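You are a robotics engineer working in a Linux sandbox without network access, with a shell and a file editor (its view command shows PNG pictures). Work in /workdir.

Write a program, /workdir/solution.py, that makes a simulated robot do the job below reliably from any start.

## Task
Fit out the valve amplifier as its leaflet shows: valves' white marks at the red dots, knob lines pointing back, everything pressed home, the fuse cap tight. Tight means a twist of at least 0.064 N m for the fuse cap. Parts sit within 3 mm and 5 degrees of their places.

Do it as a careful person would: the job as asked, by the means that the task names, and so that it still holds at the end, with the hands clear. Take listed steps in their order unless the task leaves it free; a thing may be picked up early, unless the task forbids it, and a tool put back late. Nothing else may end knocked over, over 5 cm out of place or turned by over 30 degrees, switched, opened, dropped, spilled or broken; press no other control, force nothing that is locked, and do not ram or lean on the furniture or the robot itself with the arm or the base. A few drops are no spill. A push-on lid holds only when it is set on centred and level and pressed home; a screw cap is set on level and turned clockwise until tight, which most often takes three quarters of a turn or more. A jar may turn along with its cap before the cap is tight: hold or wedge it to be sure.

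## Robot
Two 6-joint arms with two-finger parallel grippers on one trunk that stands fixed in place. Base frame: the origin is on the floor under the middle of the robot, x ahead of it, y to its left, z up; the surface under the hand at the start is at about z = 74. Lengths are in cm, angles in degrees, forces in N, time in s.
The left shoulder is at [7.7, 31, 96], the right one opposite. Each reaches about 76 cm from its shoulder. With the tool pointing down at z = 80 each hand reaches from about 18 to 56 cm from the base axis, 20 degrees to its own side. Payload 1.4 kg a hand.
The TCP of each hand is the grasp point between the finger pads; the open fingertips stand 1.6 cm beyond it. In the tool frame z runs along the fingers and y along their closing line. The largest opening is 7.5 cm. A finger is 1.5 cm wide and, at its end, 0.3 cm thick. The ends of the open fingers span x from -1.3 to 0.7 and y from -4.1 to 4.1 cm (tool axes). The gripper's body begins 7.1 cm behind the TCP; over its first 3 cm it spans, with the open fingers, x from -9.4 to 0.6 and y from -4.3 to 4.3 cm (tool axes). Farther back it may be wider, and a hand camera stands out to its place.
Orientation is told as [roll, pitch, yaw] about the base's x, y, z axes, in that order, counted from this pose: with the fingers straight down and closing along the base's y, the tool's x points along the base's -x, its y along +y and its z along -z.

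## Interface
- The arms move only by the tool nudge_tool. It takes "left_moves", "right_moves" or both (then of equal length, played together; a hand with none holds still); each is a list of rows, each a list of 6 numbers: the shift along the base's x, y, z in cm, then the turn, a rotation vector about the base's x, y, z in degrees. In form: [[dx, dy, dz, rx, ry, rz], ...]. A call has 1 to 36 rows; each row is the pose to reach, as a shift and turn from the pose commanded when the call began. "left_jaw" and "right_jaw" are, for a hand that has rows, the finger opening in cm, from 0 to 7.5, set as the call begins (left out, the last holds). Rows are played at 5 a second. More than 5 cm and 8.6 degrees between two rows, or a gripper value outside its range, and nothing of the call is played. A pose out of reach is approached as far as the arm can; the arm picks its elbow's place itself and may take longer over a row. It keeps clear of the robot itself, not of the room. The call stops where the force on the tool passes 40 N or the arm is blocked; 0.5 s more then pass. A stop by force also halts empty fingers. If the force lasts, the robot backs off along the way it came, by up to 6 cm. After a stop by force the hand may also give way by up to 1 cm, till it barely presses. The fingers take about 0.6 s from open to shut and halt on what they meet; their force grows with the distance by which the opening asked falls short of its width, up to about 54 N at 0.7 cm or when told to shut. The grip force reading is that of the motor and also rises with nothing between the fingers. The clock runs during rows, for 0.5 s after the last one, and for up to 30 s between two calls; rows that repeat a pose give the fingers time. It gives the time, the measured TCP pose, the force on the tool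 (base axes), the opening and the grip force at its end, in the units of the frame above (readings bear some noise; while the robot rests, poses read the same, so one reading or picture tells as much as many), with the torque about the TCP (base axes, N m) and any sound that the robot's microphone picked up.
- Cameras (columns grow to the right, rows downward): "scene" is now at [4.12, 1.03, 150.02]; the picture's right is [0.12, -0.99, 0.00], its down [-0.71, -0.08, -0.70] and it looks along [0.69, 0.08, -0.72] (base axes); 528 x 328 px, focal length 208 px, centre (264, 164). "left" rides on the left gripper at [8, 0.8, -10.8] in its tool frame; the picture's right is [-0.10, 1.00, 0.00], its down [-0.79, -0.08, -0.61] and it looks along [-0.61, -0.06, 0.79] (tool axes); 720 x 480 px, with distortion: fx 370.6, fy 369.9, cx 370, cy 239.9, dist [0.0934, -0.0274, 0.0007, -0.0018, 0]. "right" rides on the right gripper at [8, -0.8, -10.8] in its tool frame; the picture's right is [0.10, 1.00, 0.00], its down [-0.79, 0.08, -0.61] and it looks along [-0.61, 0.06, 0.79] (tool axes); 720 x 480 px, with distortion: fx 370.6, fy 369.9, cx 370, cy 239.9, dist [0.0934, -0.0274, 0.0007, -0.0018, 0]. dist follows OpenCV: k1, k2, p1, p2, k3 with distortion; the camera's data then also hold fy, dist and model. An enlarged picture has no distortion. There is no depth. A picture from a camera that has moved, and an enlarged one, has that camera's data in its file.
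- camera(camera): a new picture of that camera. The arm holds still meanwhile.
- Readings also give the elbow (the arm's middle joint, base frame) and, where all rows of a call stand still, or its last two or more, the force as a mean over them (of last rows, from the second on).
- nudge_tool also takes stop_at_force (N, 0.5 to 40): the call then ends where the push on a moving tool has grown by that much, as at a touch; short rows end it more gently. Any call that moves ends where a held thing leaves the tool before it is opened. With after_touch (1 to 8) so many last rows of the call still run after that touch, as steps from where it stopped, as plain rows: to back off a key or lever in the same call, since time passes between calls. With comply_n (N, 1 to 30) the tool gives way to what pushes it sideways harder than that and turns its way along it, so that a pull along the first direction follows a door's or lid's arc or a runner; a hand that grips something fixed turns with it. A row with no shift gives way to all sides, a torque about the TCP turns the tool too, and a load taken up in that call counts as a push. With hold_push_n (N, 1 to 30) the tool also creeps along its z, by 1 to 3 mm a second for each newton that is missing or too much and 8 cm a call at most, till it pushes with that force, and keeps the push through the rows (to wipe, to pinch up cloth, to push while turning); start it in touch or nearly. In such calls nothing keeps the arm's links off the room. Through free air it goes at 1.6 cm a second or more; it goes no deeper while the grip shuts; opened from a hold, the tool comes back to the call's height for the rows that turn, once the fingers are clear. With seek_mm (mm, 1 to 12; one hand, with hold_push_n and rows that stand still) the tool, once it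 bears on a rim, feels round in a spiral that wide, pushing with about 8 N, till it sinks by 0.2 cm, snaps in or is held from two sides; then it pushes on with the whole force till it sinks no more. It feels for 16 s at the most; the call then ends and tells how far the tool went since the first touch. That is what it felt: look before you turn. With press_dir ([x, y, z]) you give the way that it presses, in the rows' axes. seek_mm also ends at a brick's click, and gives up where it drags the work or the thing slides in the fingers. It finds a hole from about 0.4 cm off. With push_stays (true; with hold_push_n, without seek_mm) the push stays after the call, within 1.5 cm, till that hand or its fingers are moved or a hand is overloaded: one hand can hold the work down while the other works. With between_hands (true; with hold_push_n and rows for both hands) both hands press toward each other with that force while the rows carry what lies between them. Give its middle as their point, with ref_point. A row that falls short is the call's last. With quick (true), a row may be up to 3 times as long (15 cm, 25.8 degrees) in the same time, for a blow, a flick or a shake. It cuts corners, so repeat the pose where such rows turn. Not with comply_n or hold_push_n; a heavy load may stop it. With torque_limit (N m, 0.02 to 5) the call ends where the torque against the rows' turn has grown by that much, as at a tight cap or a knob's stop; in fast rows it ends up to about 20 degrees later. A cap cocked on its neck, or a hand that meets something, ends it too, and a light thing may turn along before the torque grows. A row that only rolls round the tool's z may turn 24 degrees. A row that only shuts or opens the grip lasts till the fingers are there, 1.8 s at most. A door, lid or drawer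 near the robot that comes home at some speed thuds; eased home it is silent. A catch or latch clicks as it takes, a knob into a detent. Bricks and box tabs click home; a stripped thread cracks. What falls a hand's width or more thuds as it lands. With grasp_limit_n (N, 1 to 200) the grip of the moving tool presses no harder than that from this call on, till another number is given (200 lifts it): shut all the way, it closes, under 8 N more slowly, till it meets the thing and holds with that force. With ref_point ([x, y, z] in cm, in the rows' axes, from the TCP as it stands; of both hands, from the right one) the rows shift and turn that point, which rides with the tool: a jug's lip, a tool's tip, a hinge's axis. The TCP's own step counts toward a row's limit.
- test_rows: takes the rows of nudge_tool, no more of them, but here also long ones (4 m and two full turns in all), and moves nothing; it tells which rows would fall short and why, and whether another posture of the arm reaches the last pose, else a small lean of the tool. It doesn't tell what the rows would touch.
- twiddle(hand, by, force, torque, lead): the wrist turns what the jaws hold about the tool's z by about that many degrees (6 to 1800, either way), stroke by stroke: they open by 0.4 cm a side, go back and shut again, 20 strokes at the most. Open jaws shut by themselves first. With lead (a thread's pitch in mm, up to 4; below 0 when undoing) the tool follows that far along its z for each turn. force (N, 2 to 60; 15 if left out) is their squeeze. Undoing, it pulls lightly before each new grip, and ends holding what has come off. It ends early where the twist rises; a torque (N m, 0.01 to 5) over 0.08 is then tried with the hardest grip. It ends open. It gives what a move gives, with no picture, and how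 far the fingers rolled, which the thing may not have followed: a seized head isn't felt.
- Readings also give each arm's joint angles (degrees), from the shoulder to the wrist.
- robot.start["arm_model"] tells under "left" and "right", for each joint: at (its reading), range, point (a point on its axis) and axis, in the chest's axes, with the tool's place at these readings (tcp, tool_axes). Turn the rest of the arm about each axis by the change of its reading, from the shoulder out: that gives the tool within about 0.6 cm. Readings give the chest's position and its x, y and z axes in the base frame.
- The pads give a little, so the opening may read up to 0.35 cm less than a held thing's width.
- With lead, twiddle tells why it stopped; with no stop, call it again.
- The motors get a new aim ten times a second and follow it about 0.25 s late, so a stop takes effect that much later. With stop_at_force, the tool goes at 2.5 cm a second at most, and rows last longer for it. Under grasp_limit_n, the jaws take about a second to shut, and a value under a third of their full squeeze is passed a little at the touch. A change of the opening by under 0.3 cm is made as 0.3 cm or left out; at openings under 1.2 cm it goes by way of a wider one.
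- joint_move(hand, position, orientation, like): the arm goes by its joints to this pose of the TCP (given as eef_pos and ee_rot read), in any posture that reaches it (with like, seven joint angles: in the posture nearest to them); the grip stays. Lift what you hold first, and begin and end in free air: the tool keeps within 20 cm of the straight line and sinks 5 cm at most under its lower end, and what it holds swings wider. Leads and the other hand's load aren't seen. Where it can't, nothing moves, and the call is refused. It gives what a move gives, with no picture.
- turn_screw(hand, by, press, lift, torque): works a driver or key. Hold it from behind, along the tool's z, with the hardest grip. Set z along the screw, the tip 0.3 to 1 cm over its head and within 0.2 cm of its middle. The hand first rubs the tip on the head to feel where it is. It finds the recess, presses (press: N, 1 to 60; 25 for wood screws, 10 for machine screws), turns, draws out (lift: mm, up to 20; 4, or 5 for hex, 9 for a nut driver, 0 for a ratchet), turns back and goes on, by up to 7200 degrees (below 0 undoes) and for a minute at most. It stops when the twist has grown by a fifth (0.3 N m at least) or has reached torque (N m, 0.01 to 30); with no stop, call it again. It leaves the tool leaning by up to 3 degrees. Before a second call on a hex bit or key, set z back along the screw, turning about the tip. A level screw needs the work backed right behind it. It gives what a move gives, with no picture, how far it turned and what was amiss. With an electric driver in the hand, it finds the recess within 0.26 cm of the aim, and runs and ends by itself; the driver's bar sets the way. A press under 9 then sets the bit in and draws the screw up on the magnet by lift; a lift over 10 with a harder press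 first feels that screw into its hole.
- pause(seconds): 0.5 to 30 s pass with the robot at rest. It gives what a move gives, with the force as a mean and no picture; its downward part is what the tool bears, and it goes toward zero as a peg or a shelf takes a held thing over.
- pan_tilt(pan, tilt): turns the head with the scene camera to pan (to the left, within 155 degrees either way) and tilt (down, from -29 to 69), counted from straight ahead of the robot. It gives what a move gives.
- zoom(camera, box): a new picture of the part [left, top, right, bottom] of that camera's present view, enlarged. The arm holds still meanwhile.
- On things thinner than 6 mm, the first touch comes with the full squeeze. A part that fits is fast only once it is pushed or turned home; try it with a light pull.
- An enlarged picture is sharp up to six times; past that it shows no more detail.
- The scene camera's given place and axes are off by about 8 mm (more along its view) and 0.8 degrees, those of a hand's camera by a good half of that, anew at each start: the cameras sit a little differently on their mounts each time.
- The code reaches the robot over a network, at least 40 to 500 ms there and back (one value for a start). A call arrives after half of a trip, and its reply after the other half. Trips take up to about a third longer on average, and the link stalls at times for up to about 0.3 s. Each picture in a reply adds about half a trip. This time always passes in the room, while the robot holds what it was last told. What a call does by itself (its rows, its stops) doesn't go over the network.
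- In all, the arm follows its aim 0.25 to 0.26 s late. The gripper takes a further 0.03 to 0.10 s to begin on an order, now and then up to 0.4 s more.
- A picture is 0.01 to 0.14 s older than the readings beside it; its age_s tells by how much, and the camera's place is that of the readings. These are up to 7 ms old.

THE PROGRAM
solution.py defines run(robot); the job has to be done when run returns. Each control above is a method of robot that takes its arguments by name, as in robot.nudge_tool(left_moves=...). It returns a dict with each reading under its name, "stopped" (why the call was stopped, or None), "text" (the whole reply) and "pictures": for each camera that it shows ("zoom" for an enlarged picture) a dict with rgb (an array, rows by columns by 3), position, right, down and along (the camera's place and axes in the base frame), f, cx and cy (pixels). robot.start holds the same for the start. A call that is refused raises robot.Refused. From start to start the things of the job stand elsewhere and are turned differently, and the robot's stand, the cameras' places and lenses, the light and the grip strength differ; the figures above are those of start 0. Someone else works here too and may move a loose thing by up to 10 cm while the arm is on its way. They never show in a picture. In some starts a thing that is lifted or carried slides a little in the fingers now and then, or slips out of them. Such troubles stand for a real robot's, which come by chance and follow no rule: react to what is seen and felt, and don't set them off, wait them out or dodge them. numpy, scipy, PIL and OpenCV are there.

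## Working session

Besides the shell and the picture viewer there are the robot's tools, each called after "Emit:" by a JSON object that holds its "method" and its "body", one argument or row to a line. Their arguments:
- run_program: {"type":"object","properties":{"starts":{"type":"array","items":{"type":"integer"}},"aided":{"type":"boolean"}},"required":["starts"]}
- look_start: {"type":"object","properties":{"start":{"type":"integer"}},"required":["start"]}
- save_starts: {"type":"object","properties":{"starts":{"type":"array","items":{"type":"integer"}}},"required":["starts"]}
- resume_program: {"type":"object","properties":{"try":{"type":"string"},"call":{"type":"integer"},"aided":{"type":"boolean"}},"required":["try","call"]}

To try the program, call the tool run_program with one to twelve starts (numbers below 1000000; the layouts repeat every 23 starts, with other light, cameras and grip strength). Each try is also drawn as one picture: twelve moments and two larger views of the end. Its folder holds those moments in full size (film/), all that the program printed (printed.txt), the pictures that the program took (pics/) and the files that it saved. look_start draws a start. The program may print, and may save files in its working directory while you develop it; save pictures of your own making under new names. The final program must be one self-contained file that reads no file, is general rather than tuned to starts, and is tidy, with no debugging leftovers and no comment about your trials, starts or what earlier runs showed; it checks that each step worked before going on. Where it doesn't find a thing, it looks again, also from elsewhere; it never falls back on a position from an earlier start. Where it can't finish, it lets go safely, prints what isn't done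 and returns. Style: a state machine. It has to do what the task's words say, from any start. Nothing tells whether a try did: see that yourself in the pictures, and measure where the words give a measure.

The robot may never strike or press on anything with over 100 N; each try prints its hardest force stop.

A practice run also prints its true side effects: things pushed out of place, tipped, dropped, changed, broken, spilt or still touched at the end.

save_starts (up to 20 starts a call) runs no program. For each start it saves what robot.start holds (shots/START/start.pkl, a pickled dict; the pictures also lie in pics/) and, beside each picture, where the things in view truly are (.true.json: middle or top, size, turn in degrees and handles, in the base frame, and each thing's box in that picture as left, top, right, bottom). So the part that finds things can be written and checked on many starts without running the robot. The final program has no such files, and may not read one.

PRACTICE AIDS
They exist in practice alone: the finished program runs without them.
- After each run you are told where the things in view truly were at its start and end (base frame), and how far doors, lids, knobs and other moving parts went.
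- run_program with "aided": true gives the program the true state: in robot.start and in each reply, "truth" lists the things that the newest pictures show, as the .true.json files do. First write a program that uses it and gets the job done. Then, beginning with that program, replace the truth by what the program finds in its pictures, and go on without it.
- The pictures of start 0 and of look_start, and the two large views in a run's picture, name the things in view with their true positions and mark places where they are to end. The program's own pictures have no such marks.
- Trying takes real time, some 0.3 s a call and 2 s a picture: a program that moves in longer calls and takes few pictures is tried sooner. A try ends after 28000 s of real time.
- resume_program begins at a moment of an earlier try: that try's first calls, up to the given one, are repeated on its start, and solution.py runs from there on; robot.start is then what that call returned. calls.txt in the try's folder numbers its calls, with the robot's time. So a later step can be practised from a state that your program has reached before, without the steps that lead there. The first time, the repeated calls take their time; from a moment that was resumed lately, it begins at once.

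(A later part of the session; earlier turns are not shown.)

```bash
cd /workdir && wc -l src/*.py && cat b.sh mk.sh
```

```text
   341 src/arm.py
   159 src/find.py
   517 src/job.py
   149 src/kin.py
     2 src/main.py
    60 src/model.py
   282 src/parts.py
   280 src/plan.py
   152 src/see.py
   363 src/vision.py
  2305 total
#!/bin/bash
cd /workdir; ./mk.sh src/{kin,vision,model,parts,arm,plan,see,find,job}.py exp/{aid,dbg}.py "$@"
#!/bin/bash
# concatenate parts into solution.py
cd /workdir
out=""
for f in "$@"; do cat $f; echo; echo; done > solution.py
python3 -m py_compile solution.py
```

```bash
cd /workdir && cat src/job.py
```

```text
# ----------------------------------------------------------------- the job

FLEX = 0.03    # cm that the readings sink for each newton of push, beyond what the hand truly does
HOVER = 0.5    # cm between a held part and the opening that it is aimed at
OUTWARD = (-0.04, -0.15, 0.05, -0.25, -0.08, 0.12)    # cm by which the tries at an opening are aimed away from the arm
THREAD, PITCH = 0.3, 0.15    # cm that the fuse cap sinks on its thread: in all, and in one turn
TIGHT = 0.13   # N m by which a tight cap's twist stands over that of a running one
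PUSHES = ((25, 0), (23, 2), (32, 0), (25, 3.5), (37, 0), (37, 0))    # N of each press, and degrees by which it rocks
FOLDED = (0.0, 102.0, 78.0, 90.0, 0.0)    # joint angles of a parked arm, from the shoulder on
PATIENCE = 7   # setbacks with one part after which the job is given up


class Job:
    """The state machine: each state is a method that returns the next one."""

    def __init__(self, robot):
        self.link = Link(robot)
        self.head, self.arms = Head(self.link), [Arm(self.link, side) for side in ("left", "right")]
        self.room = Room()
        self.oriented = set()
        self.coverage = self.part = self.arm = self.plan = self.origin = self.sweep = None
        self.gate = self.misses = self.setbacks = 0
        self.turned, self.twists = 0.0, []

    def run(self):
        state = self.prepare
        for _ in range(3000):
            try:
                state = state()
            except (Trouble, self.link.robot.Refused) as trouble:
                print(f"{self.part.name if self.part else 'at the outset'}: {trouble}")
                self.setbacks += 1
                state = self.recover if self.setbacks <= PATIENCE + 3 else None
            if state is None:
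                break
        left = [part.name for part in self.room.parts if part.holder is not self.room.amplifier]
        print("Not fitted: " + ", ".join(left) if left else "All parts are fitted.")

    # ---- moves and looks that the states share

    def travel(self, arm, goal, jaw=None):
        skin = Gripper(max(arm.opening, jaw or 0)).skin()
        carried = self.part if arm.held is not None else None
        if carried is not None:
            skin = np.r_[skin, apply(arm.held, carried.skin())]
        route = plan_route(arm, goal, skin, self.room.solids(without=carried))
        if route is None:
            raise Trouble("there is no free way")
        arm.glide(route, rest=1, jaw=jaw)

    def park(self, arm, work):
        """Fold the arm and swing it aside, away from the place of work."""
        heading = bearing(work[:3, 3] - arm.kinematics.foot) + (65 if arm.side == "left" else -65)
        goal = arm.belief.tool(np.r_[arm.kinematics.side * np.clip(heading, -120, 120), FOLDED])
        if np.linalg.norm(difference(goal, arm.tool)[:3]) > 6:
            self.travel(arm, goal)

    def overlook(self, work, zone):
        """The head's view of a zone round a place of work, with the arms out of the way."""
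        for arm in self.arms:
            self.park(arm, work)
        self.head.face(work[:3, 3])
        return Outlook(self.head, self.head.close_up(apply(work, zone.corners()), 0.0), self.room)

    def take_up(self, arm):
        """Make this the working arm; on first use it looks at the amplifier to learn where its hand truly is."""
        self.arm, amplifier = arm, self.room.amplifier
        for each in self.arms:
            each.anchor()
        self.park(self.arms[arm is self.arms[0]], amplifier.place)
        seen = 2 * (arm in self.oriented)
        for distance, lean, turn in ((34, 10, 0), (22, 25, 0), (28, 15, 30), (28, 15, -30)):
            if seen < 2:
                _, goal = plan_view(self.room, [arm], apply(amplifier.place, (-3, 0, PLATE)), distance, turn, lean)
                if goal is not None:
                    self.travel(arm, goal, jaw=7.5)
                    seen += sight(arm, arm.picture(), amplifier, self.room).support > GOOD
        if not seen:
            raise Trouble("the hand camera does not find the amplifier")
        self.oriented.add(arm)

    def go_and_view(self, arms, point, distance, turn, lean, worth=None):
        """Bring one of the arms' cameras to where it sees a point; tell whether one can."""
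        arm, goal = plan_view(self.room, arms, point, distance, turn, lean, worth)
        if arm is not None:
            self.take_up(arm)
            self.travel(arm, goal, jaw=7.5)
        return arm is not None

    def confirm(self, view, thing):
        """Measure a standing thing if it should be in the picture; tell whether the picture agrees with its place."""
        return not in_sight(self.arm, thing, self.room) or sight(self.arm, view, thing, self.room).support > GOOD

    def glance(self):
        """A picture of the working hand; the amplifier in it, if any, tells where the hand is."""
        view = self.arm.picture()
        self.confirm(view, self.room.amplifier)
        return view

    def grasp_pose(self, back=0.0):
        plan = self.plan
        return self.part.place @ self.part.hold(plan.pick_heading, plan.lean, back + SHALLOW * (plan.spot is not None))

    def seat_pose(self, height, turn=0.0):
        """The tool's pose that holds the part this high over its seat."""
        return self.room.seat(self.part) @ pose((0, 0, height), rot_z(turn)) @ inverse(self.arm.held)

    def resting_place(self):
        """Where the held part may be stood: on its plan's spot, or else where the hand took it from."""
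        joints, held = self.origin
        return self.arm.belief.tool(joints) @ held if self.plan.spot is None else self.plan.spot

    def offset(self):
        """Shift and turn of the held part from its seat."""
        return own_step(self.arm.tool @ self.arm.held, self.room.seat(self.part))

    def over_seat(self):
        return np.linalg.norm(self.offset()[:2]) < 2

    def heading(self):
        """The hand's heading, counted from that of the part's seat."""
        return bearing((inverse(self.room.seat(self.part)) @ self.arm.tool)[:3, 1]) - 90

    def tip(self):
        """The lowest point of the held part, in the tool's frame."""
        return apply(self.arm.held, (0, 0, -self.part.hangs))

    def holding(self):
        """Whether the fingers are on the part, which may have slid to where it is thinner."""
        width = self.part.width
        return min(width - 0.45, 0.6 * width) < self.arm.opening < 2 * self.part.body.radius + 0.25

    def look_at_part(self):
        part, view = self.part, self.glance()
        within = inverse(part.guide.place) @ part.place
        if not self.confirm(view, part.guide):
            raise Trouble("it is not where it was")
        part.place = part.guide.place @ within

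    def look_at_held(self, view):
        """Find the part in the hand, and measure in an enlarged picture how it sits there."""
        arm, part = self.arm, self.part
        if not self.holding():
            raise Trouble("it is not in the hand")
        sight_slid(arm, view, part, self.room)
        part.place = arm.tool @ arm.held
        close_up = arm.close_up(apply(part.place, [(0, 0, -part.hangs), (0, 0, min(part.body.top, 3.2))]), 1.5)
        return sight_held(arm, close_up, part, self.room).support > GOOD

    def look_at_seat(self, view):
        self.part.place = self.arm.tool @ self.arm.held
        return self.confirm(view, self.room.amplifier)

    def doubt(self, reason):
        """A setback at first; if the same doubt outlasts looking anew, the work goes on."""
        if self.setbacks < 2:
            raise Trouble(reason)

    def height_under_load(self, force):
        """How high the held part is over its seat while the hand presses on it."""
        arm, part = self.arm, self.part
        part.place = arm.tool @ arm.held
        fit = sight_bent(arm, arm.picture(), self.room, force)
        if fit.support < GOOD:
            return self.offset()[2] + FLEX * force
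        return (inverse(arm.mount @ fit.T @ part.seat) @ arm.held)[2, 3]

    def draw_out(self):
        """Take the held part up off its seat, pulling harder where it sticks."""
        arm, clear = self.arm, self.part.gates[0] + 3.0
        for pull in (0.0, 15.0, 28.0):
            if self.offset()[2] < clear - 1.5:
                arm.bear(-pull, self.tip(), self.seat_pose(0.0))
                arm.line(shifted(arm.tool, UP * max(clear - self.offset()[2], 0.0)), step=0.4)

    def let_go(self):
        """Open the fingers and take them up and off the part."""
        arm, part = self.arm, self.part
        part.place = arm.tool @ arm.held
        arm.grip(part.width + 0.8)
        arm.held = self.sweep = None
        arm.line(shifted(arm.tool, UP * (part.body.top - part.grip_height + 3.0)), step=0.8)

    def withdraw(self):
        """Take an empty hand back from the part, along its fingers."""
        arm, part = self.arm, self.part
        arm.held = None
        if part.place is not None and np.linalg.norm((arm.tool - part.place)[:3, 3]) < part.standoff + part.body.top:
            arm.grip(max(arm.opening, part.width + SLACK))
            arm.line(arm.tool @ pose((0, 0, -part.standoff)), step=0.8)

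    # ---- states

    def prepare(self):
        for arm in self.arms:
            if not calibrate_mount(arm, arm.lens):
                calibrate_mount(arm, arm.picture())
        return self.find_amplifier

    def find_amplifier(self):
        amplifier, ahead = self.room.amplifier, self.link.reading["head pan, tilt"][0]
        wide, near = Box((-35, -55, 0), (35, 55, 0)), Box((-20, -25, 0), (20, 25, 0))
        for pan in (0, 25, -25, 60, -60, 0):
            work = pose(rotation=rot_z(ahead + pan)) @ pose((54, 0, TABLE))
            guesses = self.overlook(work, wide).guesses(amplifier, work, wide)
            finding = self.overlook(guesses[0], near).find(amplifier, guesses[0], near) if guesses else None
            if finding is not None:
                self.room.place_amplifier(finding.place)
                self.head.correct(finding.place @ inverse(finding.fit.T))
                return self.survey
        raise Trouble("the amplifier is not to be seen")

    def survey(self):
        """Look the table over with the head; what has left its place is looked for anew."""
        room, amplifier = self.room, self.room.amplifier
        outlook = self.overlook(amplifier.place, ZONE)
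        finding = outlook.measure(amplifier, amplifier.place, outlook.close_up(amplifier, [amplifier.place]), 0.3)
        if finding.fit.support < GOOD:
            return self.find_amplifier
        if np.linalg.norm(difference(finding.place, amplifier.place) * (1, 1, 1, 0, 0, 0.25)) > 0.3:
            room.place_amplifier(finding.place)
        if self.arm is not None and self.arm.held is not None:
            return self.carry
        for thing in room.standing():
            if thing.likeness > 0.4 and outlook.likeness_in_place(thing) < 0.5 * thing.likeness:
                room.forget(thing)
        outlook.look_for(room.missing())
        for thing in room.standing():
            thing.likeness = 0.0 if thing.place is None else outlook.likeness_in_place(thing)
        self.coverage = Coverage(room)
        self.coverage.note(outlook, [limb for arm in self.arms for limb in arm.limbs()])
        return self.search

    def search(self):
        """Look for what is still missing with a hand camera, each time where least has been seen."""
        if not self.room.missing() or self.coverage.looks > 14:
            return self.choose
        if self.go_and_view(self.arms, self.coverage.next_spot(), 30, 0, 0):
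            outlook = Outlook(self.arm, self.glance(), self.room)
            outlook.look_for(self.room.missing())
            self.coverage.note(outlook)
        return self.search

    def choose(self):
        """Take the leaflet's next part in hand, and settle the arm and the hold for it."""
        part = self.part = next(part for part in self.room.parts if part.holder is not self.room.amplifier)
        if part.place is None:
            raise Trouble("it is not to be found")
        if part.badge and not part.turn_seen:
            return self.inspect
        self.plan = Planner(self.room, self.arms, part).best()
        if self.plan is None:
            raise Trouble("no hold reaches both the part and its seat")
        known = self.plan.arm in self.oriented
        self.take_up(self.plan.arm)
        return self.approach if known else self.choose

    def inspect(self):
        """Look at the part from side after side, each time where most is yet unseen, until its stripe shows."""
        part = self.part

        def shown(eye):
            back = pose(-part.place[:3, 3])
            screens = [(part.opaque, np.eye(4), 0.055)] + moved_screens(back, self.room.screens(part))
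            return part.badge.shown(apply(back, eye), screens)

        unseen = 1 - 0.3 * shown(self.head.camera[:3, 3])
        for _ in range(8):
            if self.go_and_view(self.arms, apply(part.place, UP), 22, 0, 20, lambda eye: 3 * unseen @ shown(eye)):
                outlook = Outlook(self.arm, self.glance(), self.room)
                if part.holder is None:
                    outlook.look_for([part])
                else:
                    outlook.fill(part.holder)
                if part.turn_seen:
                    return self.choose
                unseen *= 1 - 0.6 * shown(outlook.eye)
        raise Trouble("its stripe is not to be seen")

    def approach(self):
        arm, part, planned = self.arm, self.part, self.part.place
        self.travel(arm, self.grasp_pose(part.standoff + 3), jaw=part.width + SLACK)
        arm.belief.aim_at(part.guide)
        self.look_at_part()
        return self.choose if part.badge and abs(own_step(part.place, planned)[5]) > 10 else self.reach

    def reach(self):
        arm = self.arm
        for back, step, within in ((0.6 * self.part.standoff, 0.8, 0.2), (0.0, 0.3, 0.1)):
            arm.line(self.grasp_pose(back), step=step)
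            arm.settle(self.grasp_pose(back), self.part.pad, within)
            self.look_at_part()
        arm.settle(self.grasp_pose(), self.part.pad, 0.1)
        return self.grasp

    def grasp(self):
        arm, part, plan = self.arm, self.part, self.plan
        arm.grip(0, rows=8, grasp_limit_n=part.squeeze)
        if not -0.45 < arm.opening - part.width < 0.25:
            raise Trouble("the fingers did not close on it")
        arm.belief.aim_at(None)
        self.link.sounds.clear()
        arm.held = inverse(arm.tool) @ part.place @ pose(rotation=rot_z(plan.pick_heading - plan.seat_heading))
        self.origin = arm.joints, arm.held.copy()
        arm.held[1, 3] -= apply(arm.held, (0, 0, part.grip_height))[1]
        return self.lift

    def lift(self):
        arm, start = self.arm, self.arm.tool
        if self.plan.spot is not None:
            arm.line(start @ pose((0, 0, -7)), step=0.5)
            return self.set_aside
        if self.over_seat():
            self.draw_out()
            return self.survey
        arm.line(shifted(start, UP * (self.part.draw + 1.0)), step=0.3)
        arm.line(shifted(start, UP * 5.0))
        return self.carry

    def set_aside(self):
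        """Stand the held part down, feeling round for the hole where it came out of one."""
        arm, part = self.arm, self.part
        self.travel(arm, shifted(self.resting_place() @ inverse(arm.held), UP * (part.draw + 3.0)))
        gap = HOVER if self.look_at_held(self.glance()) else 3.0
        spot = self.resting_place()
        hover = shifted(spot @ inverse(arm.held), part.draw * UP + gap * arm.arc(self.tip()))
        arm.line(hover, step=0.6)
        arm.settle(hover, self.tip(), 0.1)
        arm.touch_down(self.tip())
        if part.draw:
            arm.feel_for_hole()
        arm.relax()
        self.let_go()
        part.place, part.likeness = pose(np.r_[part.place[:2, 3], spot[2, 3]], rot_z(bearing(part.place[:3, 0]))), 0.0
        return self.survey if self.setbacks < PATIENCE else self.finish

    def carry(self):
        self.gate = self.misses = 0
        self.travel(self.arm, self.seat_pose(self.part.gates[0] + 3.0))
        view = self.arm.picture()
        found = self.look_at_seat(view)
        if not self.look_at_held(view):
            raise Trouble("it is not to be seen between the fingers")
        if not found:
            self.doubt("its seat is not where it was")
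        return self.align

    def align(self):
        """Hover where the shoulder alone would lower the part into its next opening."""
        arm, part = self.arm, self.part
        gate, arc = part.gates[self.gate], arm.arc(self.tip())
        aside = OUTWARD[self.misses] * unit((part.place[:3, 3] - arm.kinematics.foot) * (1, 1, 0))
        arm.line(shifted(self.seat_pose(gate), aside + (HOVER + 0.3) * arc), step=0.6)
        found = []
        while len(found) < 5:
            arm.settle(shifted(self.seat_pose(gate), aside + HOVER * arc), self.tip(), 0.07, 3, arc)
            view = arm.picture()
            found.append(self.look_at_seat(view))
            if (len(found) > 1 or self.look_at_held(view)) and found[-1]:
                miss = apply(arm.tool, self.tip()) - apply(self.seat_pose(gate), self.tip()) - aside
                if np.linalg.norm(miss - miss[2] * arc) < part.leeway:
                    break
        if not any(found):
            self.doubt("its seat is not where it was")
        return self.insert

    def insert(self):
        arm, part = self.arm, self.part
        gate = part.gates[self.gate]
        for depth in part.probes:
            arm.sink(self.tip(), self.offset()[2] - gate + depth)
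            if self.offset()[2] < gate - 0.4:
                break
        if part.shove:
            arm.bear(part.shove, self.tip(), self.seat_pose(0.0))
        height = self.height_under_load(part.shove or 2.5 * depth)
        if part.shove:
            arm.relax()
        if height > gate - 0.2:
            return self.back_off
        if self.gate + 1 == len(part.gates):
            return getattr(self, part.fastening)
        self.gate += 1
        return self.align

    def back_off(self):
        """Lift the part off the rim that it has met, to aim it anew."""
        self.misses += 1
        if self.misses == len(OUTWARD):
            raise Trouble("the part does not go in")
        self.arm.sink(self.tip(), -1.0)
        return self.align

    def slide(self):
        """Run the shield down its socket first, as a push would swing it in the fingers."""
        self.arm.line(self.seat_pose(0.2), step=0.25)
        return self.press if self.height_under_load(3.0) < self.part.gates[-1] - 0.4 else self.back_off

    def press(self):
        """Press ever harder, and rock, until the part snaps home; in the end its height alone has to tell."""
        for force, rock in PUSHES:
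            self.arm.bear(force, self.tip(), self.seat_pose(0.0), rock)
            self.arm.relax()
            if self.link.snapped():
                return self.release
            view = self.arm.picture()
            seen = self.look_at_seat(view) & self.look_at_held(view)
            if seen and self.offset()[2] > self.part.gates[-1] - 0.15:
                return self.back_off
        if seen and self.setbacks >= 3 and self.offset()[2] < 0.2:
            return self.release
        raise Trouble("it does not go home")

    def lower(self):
        """Take the fuse as far down its bore as the fingers can; it slides the rest of the way."""
        self.arm.line(self.seat_pose(0.55), step=0.25)
        if self.height_under_load(2.0) > 1.1:
            raise Trouble("the fuse sticks in its holder")
        self.arm.relax()
        return self.release

    def set_on(self):
        """Bring the cap down on the start of its thread."""
        self.arm.sink(self.tip(), self.offset()[2] + 0.5)
        if self.height_under_load(3.0) > THREAD + 0.2:
            raise Trouble("the cap does not reach its thread")
        self.turned, self.twists = 0.0, []
        self.sweep = plan_sweep(self.room, self.arm, self.part, self.plan)
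        return self.screw

    def screw(self):
        """One clockwise stroke. On a tight cap the fingers slip, and the twist stays high."""
        arm, seat = self.arm, self.room.seat(self.part)
        start, stroke = inverse(seat) @ arm.tool, self.heading() - self.sweep[0]
        path = [seat @ pose(rotation=rot_z(-turn)) @ start for turn in np.linspace(0, stroke, 2 + int(stroke / 4))[1:]]
        arm.follow(path, push=2.5, point=self.tip(), rest=2)
        self.turned += stroke
        self.twists.append(self.link.reading[arm.side + "_torque"][2])
        arm.relax()
        if len(self.twists) > 4 and min(self.twists[-2:]) > np.median(self.twists[:-2]) + TIGHT:
            return self.release
        if self.turned > 1300:
            raise Trouble("the cap does not get tight")
        return self.regrip

    def regrip(self):
        arm, part, seat = self.arm, self.part, self.room.seat(self.part)
        rise = max(THREAD - PITCH * self.turned / 360, 0.0) + 0.1
        arm.grip(part.width + 1.0)
        low, high = self.heading(), self.sweep[1]
        path = [seat @ pose((0, 0, rise)) @ part.hold(heading, self.plan.lean)
                for heading in np.linspace(low, high, 2 + int(abs(high - low) / 6))]
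        arm.follow(path[1:])
        sight(arm, arm.picture(), self.room.amplifier, self.room)
        arm.settle(path[-1], part.pad, 0.1, 3)
        arm.relax()
        arm.grip(0, rows=5, grasp_limit_n=part.squeeze)
        if not self.holding():
            raise Trouble("the fingers did not close on it")
        arm.held = inverse(arm.tool) @ seat @ pose((0, 0, rise - 0.1))
        return self.screw

    def release(self):
        self.let_go()
        return self.check

    def check(self):
        """See, from another side if need be, that the part has stayed on its seat."""
        arm, part, seat = self.arm, self.part, self.room.seat(self.part)
        part.place = seat
        for turn in (None, 0, 40, -40):
            if turn is None or self.go_and_view([arm], apply(seat, UP), 20, turn, 25):
                fit, off = sight_seated(arm, self.glance(), part, self.room)
                if fit.support > GOOD and abs(off[5]) > part.askew and self.setbacks < 2:
                    part.place = seat @ pose(rotation=rot_z(off[5]))
                    return self.retake
                if self.link.snapped() or fit.support > GOOD and abs(off[2]) < 0.25:
                    part.holder, self.setbacks = self.room.amplifier, 0
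                    return self.finish if part is self.room.parts[-1] else self.survey
        raise Trouble("it is not on its seat")

    def retake(self):
        """Go back for a knob whose line points astray, to pull it off and set it on anew."""
        self.plan = self.plan._replace(pick_heading=self.plan.seat_heading)
        self.setbacks += 1
        return self.approach

    def recover(self):
        """Get clear after a setback; then try again, with the part still in hand or by looking for it anew."""
        arm, part, again = self.arm, self.part, self.setbacks < PATIENCE
        for each in self.arms:
            each.anchor()
            each.belief.aim_at(None)
        if self.sweep is not None:
            if again:
                return self.regrip
            self.let_go()
        elif arm is not None and arm.held is not None and self.holding():
            if self.link.snapped():
                return self.release
            if self.over_seat():
                self.draw_out()
            keep = part.holder is not None or self.setbacks % 3 and self.plan.spot is None
            return self.survey if again and keep else self.set_aside
        elif part is not None and part.holder is not self.room.amplifier:
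            if arm is not None:
                self.withdraw()
            self.room.forget(part)
        if not again:
            return self.finish
        return self.survey if self.room.amplifier.place is not None else self.find_amplifier

    def finish(self):
        """Take the hands clear."""
        if self.room.amplifier.place is not None:
            for arm in self.arms:
                self.park(arm, self.room.amplifier.place)
```

```bash
cd /workdir && cat src/arm.py src/model.py
```

```text
# -------------------------------------------------------------------- arms

class Trouble(Exception):
    """A step did not go as it should."""


class Stopped(Trouble):
    """A move was cut short."""


class Belief:
    """Kalman filter of how far the hand truly is from where the motors put it."""
    OFFSET, SAG, FOOT, TWIST = slice(0, 6), slice(6, 10), slice(10, 13), slice(13, 16)
    PLAY, TARGET = slice(16, 22), slice(22, 26)
    SPREAD = vec(1.3, 1.0, 1.2, 2.0, 2.0, 2.0, 0.6, 0.6, 0.6, 0.6, 1.2, 1.2, 0.2, 0.5, 0.5, 0.5,
                 0.2, 0.25, 0.3, 0.5, 0.5, 0.5, 0.0, 0.0, 0.0, 0.0)
    LEVERS = vec(45.0, 25.0, 8.0, 8.0)

    def __init__(self, kinematics):
        self.kinematics = kinematics
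        self.state = np.zeros(len(self.SPREAD))
        self.covariance = np.diag(self.SPREAD ** 2)
        self.joints, self.target = np.zeros(6), None

    def aim_at(self, thing):
        """From now on the place of this thing is estimated along with the hand's."""
        self.target = thing
        self.covariance[self.TARGET] = self.covariance[:, self.TARGET] = 0.0
        self.covariance[self.TARGET, self.TARGET] = np.diag(vec(0.5, 0.5, 0.05, 8.0) ** 2)

    def place(self, thing, state):
        if thing is not self.target:
            return thing.place
        x, y, z, turn = state[self.TARGET]
        return stepped(thing.place, vec(x, y, z, 0, 0, turn))

    def kept(self, q):
        """How much of the play seen at the last look still holds at these joint angles."""
        return 0.97 * math.exp(-np.linalg.norm(q - self.joints) / 40.0)

    def tool(self, q, state=None):
        if state is None:
            state = self.state.copy()
            state[self.PLAY] *= self.kept(q)
        points, axes, T = self.kinematics.frames(q)
        lever = np.cross(axes, apply(T, (-4.4, 0, -12)) - points)[1:5, 2] / self.LEVERS
        true = q + state[self.OFFSET] + state[self.PLAY] + np.r_[0, state[self.SAG] * lever, 0]
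        return shifted(self.kinematics.frames(true)[2], state[self.FOOT]) @ pose(rotation=rot(state[self.TWIST]))

    def joints_for(self, goal):
        """Motor angles that bring the true hand to the goal, or None."""
        aim = goal
        for _ in range(4):
            q = self.kinematics.solve(aim)
            if q is None:
                return None
            aim = stepped(aim, difference(goal, self.tool(q)))
        return self.kinematics.solve(aim)

    def slopes(self, q, point):
        """Shift of a tool point and turn of the true hand for a degree at each joint."""
        at = pose(point)
        return np.array([difference(self.tool(q + 0.01 * e) @ at, self.tool(q) @ at) / 0.01 for e in np.eye(6)]).T

    def expect(self, q, mount, thing):
        """Pose of a thing in the hand camera's frame, and its slopes against the state."""
        keep = np.ones(len(self.state))
        keep[self.PLAY] = self.kept(q)
        self.state, self.joints = self.state * keep, q
        self.covariance = self.covariance * np.outer(keep, keep) + np.diag((1 - keep ** 2) * self.SPREAD ** 2)

        def seen(state):
            return inverse(self.tool(q, state) @ mount) @ self.place(thing, state)

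        T = seen(self.state)
        return T, np.array([own_step(seen(self.state + 0.01 * e), T) / 0.01 for e in np.eye(len(self.state))]).T

    def learn(self, slopes, spread, step, remaining):
        gain = self.covariance @ slopes.T @ np.linalg.inv(spread)
        self.state = self.state + gain @ step
        self.covariance = self.covariance - gain @ (spread - remaining) @ gain.T
        if self.target is not None:
            self.target.place = self.place(self.target, self.state)
        self.state[self.TARGET] = 0.0


class Viewer:
    """One of the cameras; camera is where it is believed to be."""
    doubt = 0.4    # cm by which its height over the table may be off

    def __init__(self, link, name):
        self.link, self.name = link, name
        self.lens = View(link.robot.start["pictures"][name])

    def hand(self, margin):
        """What rides in front of the lens, as screens in the camera's frame."""
        return []

    def picture(self):
        return View(self.link.robot.camera(camera=self.name)["pictures"][self.name])

    def close_up(self, points, border):
        """An enlarged picture round points of the base frame."""
        points, size = apply(inverse(self.camera), points), self.lens.size
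        pixels = self.lens.project(points)
        half = np.ptp(pixels, axis=0) / 2 + border * self.lens.focal / max(points[:, 2].mean(), 1.0)
        half = size * np.clip((half / size).max(), 1 / 12, 0.48)
        middle = np.clip((pixels.min(axis=0) + pixels.max(axis=0)) / 2, half, size - half)
        box = np.r_[middle - half, middle + half].tolist()
        return View(self.link.robot.zoom(camera=self.name, box=box)["pictures"]["zoom"])


class Head(Viewer):
    def __init__(self, link):
        super().__init__(link, "scene")
        self.error, self.doubt = np.eye(4), 1.0

    @property
    def camera(self):
        return self.lens.pose @ self.error

    def correct(self, camera):
        """Take this for the camera's true pose."""
        self.error, self.doubt = inverse(self.lens.pose) @ camera, 0.2

    def face(self, point):
        way = point - self.camera[:3, 3]
        self.link.call("pan_tilt", pan=bearing(way), tilt=min(math.degrees(math.asin(-unit(way)[2])), 68.0))
        self.lens = self.picture()


class Arm(Viewer):
    """One arm: its commanded pose, its readings and moves that allow for the joints' friction."""
    FRICTION = vec(0.2, 0.8, 0.25, 0.25, 0.3, 0.25)
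    FINEST = vec(0.04, 0.08, 0.12, 0.06, 0.06, 0.12)
    STIFFNESS = vec(80.0, 80.0, 80.0, 10.0, 10.0, 10.0)

    def __init__(self, link, side):
        super().__init__(link, side)
        self.side = side
        self.kinematics = Kinematics(link.robot.start["arm_model"][side], vec(0, 0, link.reading["chest position"][2]))
        self.belief = Belief(self.kinematics)
        self.command = self.read
        self.mount = inverse(self.read) @ self.lens.pose
        self.held = None

    @property
    def read(self):
        turn = Rotation.from_euler("xyz", self.link.reading[self.side + "_ee_rot"], degrees=True)
        return pose(self.link.reading[self.side + "_eef_pos"], turn.as_matrix() @ TOOL_DOWN)

    @property
    def joints(self):
        q = self.kinematics.solve(self.read)
        return q if q is not None else np.delete(vec(*self.link.reading[self.side + "_joint angles"]), 2)

    @property
    def tool(self):
        return self.belief.tool(self.joints)

    @property
    def camera(self):
        return self.tool @ self.mount

    def hand(self, margin):
        return [(Gripper(self.opening), inverse(self.mount), margin)]

    def limbs(self):
        """Upper arm, forearm and hand as rough screens in the base frame."""
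        points, _, tool = self.kinematics.frames(self.joints)
        chain, screens = [points[0], points[2], points[3], apply(tool, (-4.4, 0, -4))], []
        for start, end in zip(chain, chain[1:]):
            way, length = end - start, np.linalg.norm(end - start)
            turn = rot_z(bearing(way)) @ rot_y(math.degrees(math.acos(way[2] / length)))
            screens.append((Lathe([(4.5, -4), (4.5, length + 4)]), pose(start, turn), 0.0))
        return screens

    @property
    def opening(self):
        return self.link.reading[self.side + "_opening"]

    def allows(self, q):
        return bool(((q > self.kinematics.limits[:, 0] + 1) & (q < self.kinematics.limits[:, 1] - 1)).all())

    def posture(self, goal):
        q = self.belief.joints_for(goal)
        if q is None:
            raise Trouble("a pose is out of reach")
        return q

    def play(self, poses, jaw=None, **options):
        """Command these poses, one to a row."""
        for first in range(0, len(poses), 36):
            part = poses[first:first + 36]
            arguments = {self.side + "_moves": [difference(T, self.command).tolist() for T in part]}
            if jaw is not None:
                arguments[self.side + "_jaw"] = float(jaw)
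            reply = self.link.call("nudge_tool", **arguments, **options)
            self.command = part[-1]
            if reply["stopped"] or "out of reach" in reply["text"]:
                self.anchor()
            if reply["stopped"]:
                raise Stopped(f"the {self.side} arm {reply['stopped']}")

    def anchor(self):
        """Command the pose that the arm has now. Rows count from the command, which a stop leaves unknown."""
        reading, self.command = self.link.reading, self.read
        with contextlib.suppress(self.link.robot.Refused):
            self.link.call("joint_move", hand=self.side, position=reading[self.side + "_eef_pos"],
                           orientation=reading[self.side + "_ee_rot"], like=reading[self.side + "_joint angles"])

    def glide(self, path, pace=1.0, rest=0, **options):
        """Command the joints through a list of postures, in rows that are short enough."""
        poses, last = [], self.command
        q = self.kinematics.solve(last)
        q = self.joints if q is None else q
        for goal in path:
            for share in np.linspace(0, 1, 2 + int(4 * np.abs(goal - q).max()))[1:]:
                T = self.kinematics.frames(q + share * (goal - q))[2]
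                step = difference(T, last)
                if np.linalg.norm(step[:3]) > 3.0 * pace or np.linalg.norm(step[3:]) > 6.0 * pace:
                    poses.append(T)
                    last = T
            q = goal
        poses += [self.kinematics.frames(q)[2]] * (1 + rest)
        self.play(poses, **options)

    @property
    def trail(self):
        """How far each joint's command is ahead of the joint."""
        ordered = self.kinematics.solve(self.command)
        return np.zeros(6) if ordered is None else ordered - self.joints

    def follow(self, path, push=0.0, point=(0, 0, 0), rest=0, **options):
        """Move the true hand through the poses, each joint led by what its friction takes; push presses it down."""
        q, lead, poses = self.joints, np.clip(self.trail, -2 * self.FRICTION, 2 * self.FRICTION), []
        for goal in path:
            ahead = self.posture(goal)
            lead = np.clip(lead + 6 * (ahead - q), -self.FRICTION, self.FRICTION)
            q = ahead
            poses.append(self.kinematics.frames(q + lead + self.wind_up(q, push, point))[2])
        self.play(poses + poses[-1:] * rest, **options)

    def line(self, goal, step=1.0, **options):
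        start, way = self.tool, difference(goal, self.tool)
        count = max(1, math.ceil(max(np.linalg.norm(way[:3]) / step, np.linalg.norm(way[3:]) / (3 * step))))
        self.follow([stepped(start, way * k / count) for k in range(1, count + 1)], **options)

    def settle(self, goal, point, within, tries=5, upward=UP):
        """Bring a point of the tool to where the goal has it. A miss along upward counts for little.

        The large joints stick and slip, so the last millimetres are left to the wrist."""
        weights = np.diag(vec(1, 1, 0.2, 0.04, 0.04, 0.04))
        weights[:2, 2] = -upward[:2]
        for _ in range(tries):
            q, trail = self.joints, self.trail
            off = weights @ np.r_[apply(goal, point) - apply(self.tool, point), difference(goal, self.tool)[3:]]
            if np.linalg.norm(off) < within:
                return
            slopes = weights @ self.belief.slopes(q, point)
            for joints in ([3, 4, 5], [1, 3, 4, 5], [0, 1, 3, 4, 5], range(6)):
                gap = np.zeros(6)
                gap[joints] = np.linalg.lstsq(slopes[:, joints], off, rcond=0.002)[0]
                if np.linalg.norm(off - slopes @ gap) < 0.8 * within:
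                    break
            moves, way = np.abs(gap) > self.FINEST, np.sign(gap)
            if not moves.any():
                return
            ahead = way * np.clip(way * trail + 0.3 * self.FRICTION, 0.6 * self.FRICTION, 2.0)
            self.glide([q + np.where(moves, gap + ahead, 0.8 * trail)])

    def arc(self, point):
        """How a point of the tool moves for each cm that the shoulder alone lifts it."""
        slope = self.belief.slopes(self.joints, point)[:3, 1]
        return slope / slope[2]

    def sink(self, point, depth):
        """Lower a point of the tool by the shoulder alone; the other joints stick, so it cannot stray."""
        q, trail = self.joints, self.trail
        last = math.copysign(self.FRICTION[1], depth) - depth / self.belief.slopes(q, point)[2, 1]
        leads = np.linspace(trail[1], last, 4 + int(4 * abs(depth)))[1:]
        self.play([self.kinematics.frames(q + np.r_[0.8 * trail[0], lead, 0.8 * trail[2:]])[2] for lead in leads])

    def touch_down(self, point):
        """Lower a point of the tool step by step until something bears it."""
        for _ in range(8):
            height = apply(self.tool, point)[2]
            self.sink(point, 0.7)
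            if apply(self.tool, point)[2] > height - 0.3:
                break

    def wind_up(self, q, force, point):
        """How far the joints' commands must lead them for a point of the tool to press down with this force."""
        return np.degrees(-force * np.degrees(self.belief.slopes(q, point)[2]) / 100 / self.STIFFNESS) if force else 0.0

    def bear(self, force, point, attitude, rock=0.0):
        """Press a point of the tool down, the hand turned as in the pose attitude, and rock the hand about that point.

        The robot ends a very firm push as a stop, which takes the push off again."""
        pivot = apply(self.tool, point)

        def pressing(lean):
            R = rot(lean) @ attitude[:3, :3]
            q = self.posture(pose(pivot - R @ point, R))
            return q + self.wind_up(q, force, point)

        with contextlib.suppress(Stopped):
            self.glide([pressing(np.zeros(3))], pace=1.25, rest=1)
            if rock:
                self.play([self.kinematics.frames(pressing(lean))[2] for lean in circle(rock, 0.0, 12)] * 2)

    def feel_for_hole(self):
        """Press lightly down and round, until what the hand holds sinks in."""
        with contextlib.suppress(Stopped):
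            self.play([self.command] * 2, hold_push_n=6, seek_mm=5, press_dir=[0, 0, -1])
            self.anchor()

    def relax(self):
        """Take the push off whatever the hand touches."""
        for _ in range(2):
            self.glide([self.joints], pace=0.5, rest=1)

    def grip(self, opening, rows=4, **options):
        self.play([self.command] * rows, jaw=opening, **options)


class Link:
    """The robot with its newest reading."""

    def __init__(self, robot):
        self.robot, self.reading, self.sounds = robot, robot.start, []

    def call(self, name, **arguments):
        self.reading = getattr(self.robot, name)(**arguments)
        self.sounds += [line for line in self.reading["text"].split("\n") if line.startswith("heard")]
        return self.reading

    def snapped(self):
        """Whether a part has been heard to snap home, and not to pop out again."""
        heard = " ".join(self.sounds)
        return heard.rfind("snap") > heard.rfind("pop")
# ------------------------------------------------- the amplifier and its parts
# The amplifier's frame lies on the table under its middle, x toward its back.

TABLE = 74.0
SOCKET_TOP = 6.9
PLATE = SOCKET_TOP - 1.7
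SOCKET_Y = {"driver": 8.8, "output L": 2.7, "output R": -3.1, "rectifier": -8.9}
HOLES = np.array([(-0.6, 0.595), (-0.6, -0.595), (0.55, 0.555), (0.55, -0.555), (-1.39, 0.0)])
FRONT_ROW = -5.84
DIALS = {"small knob": (6.2, 1.448), "large knob": (0.0, 1.9)}
HOLDER_Y = -8.5
SOCKET = Lathe([(1.8, PLATE), (1.8, SOCKET_TOP)])
SHAFT = Lathe([(0.62, PLATE), (0.62, PLATE + 0.25), (0.3, PLATE + 0.25), (0.3, PLATE + 1.49)])
HOLDER = Lathe([(0.937, PLATE), (0.937, PLATE + 1.3), (0.625, PLATE + 1.3), (0.625, PLATE + 2.13)])
TRANSFORMERS = [Box((4.0, 5.5, PLATE), (8.4, 10.9, 10.2)), Box((4.0, -1.1, PLATE), (8.4, 4.3, 10.2)),
                Box((4.0, -11.1, PLATE), (8.4, -3.4, 11.4))]
CHASSIS = [(Box((-8.5, -12, 0), (8.5, 12, PLATE)), np.eye(4)),
           *((Box((-8.7, -0.6, 0), (8.7, 0.6, PLATE + 0.2)), pose((0, y, 0))) for y in (-12.6, 12.6))]
FITTINGS = ([(SOCKET, pose((0, y, 0))) for y in SOCKET_Y.values()]
            + [(SHAFT, pose((FRONT_ROW, y, 0))) for y, _ in DIALS.values()]
            + [(HOLDER, pose((FRONT_ROW, HOLDER_Y, 0)))] + [(box, np.eye(4)) for box in TRANSFORMERS])


def amplifier_marks(eye, screens=()):
    """Holes, dots, dial ticks and edges of the amplifier that can be seen from the eye."""
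    marks = Marks([(x, y + dy, SOCKET_TOP) for y in SOCKET_Y.values() for x, dy in HOLES], (1, 0, 0), 0.21)
    for y, radius in DIALS.values():
        angles = np.radians(27.0 * np.arange(-5, 6))
        marks += Marks([(FRONT_ROW + radius * math.cos(a), y + radius * math.sin(a), PLATE) for a in angles],
                       (1, 0, 0), 0.1)
    marks += line_marks((-8.31, -11.5, PLATE - 0.13), (-8.31, 11.5, PLATE - 0.13), 0.7)
    for y in (-11.9, 11.92):
        marks += line_marks((-8, y, PLATE - 0.04), (3.5, y, PLATE - 0.04), 0.7)
    for box in TRANSFORMERS:
        low, high = box.middle[1] - box.half[1] + 0.5, box.middle[1] + box.half[1] - 0.5
        marks += line_marks((4.03, low, PLATE), (4.03, high, PLATE), 0.9)
    for y in SOCKET_Y.values():
        marks += ring_marks(1.77, SOCKET_TOP - 0.03, 0.8).moved(pose((0, y, 0)))
    at = vec(FRONT_ROW, HOLDER_Y, 0)
    corners = list(zip(HOLDER.r, HOLDER.z))
    holder = flank_marks(*corners[:2], eye - at, 0.2) + flank_marks(*corners[2:], eye - at, 0.2)
    for corner in (corners[0], corners[1], corners[3], (0.34, HOLDER.top - 0.02)):
        holder += ring_marks(*corner, 0.25)
    marks += holder.moved(pose(at))
    solids = [(shape, place, -0.06) for shape, place in FITTINGS] + list(screens)
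    return marks[~hidden(marks.points, eye, solids)]


def finger_marks(opening):
    """The outline of the two fingers as their own camera sees it, in the tool frame."""
    outer = [(0.45, 0.27, 1.55), (0.45, 0.74, -1.08), (0.5, 1.24, -2.4), (0.55, 1.77, -3.8)]
    inner = [(0.35, 0.0, 1.6), (-0.75, 0.0, 1.6), (-2.6, 0.06, -0.4), (-4.08, 0.12, -2.4)]
    marks = Marks()
    for side in (-1, 1):
        for corners in (outer, inner):
            corners = [(x, side * (opening / 2 + y), z) for x, y, z in corners]
            for start, end in zip(corners, corners[1:]):
                marks += line_marks(start, end, 0.2)
        marks += Marks([(0.42, side * (opening / 2 + y), 1.6) for y in (0.1, 0.135, 0.17)], (0, 1, 0))
    return marks
```

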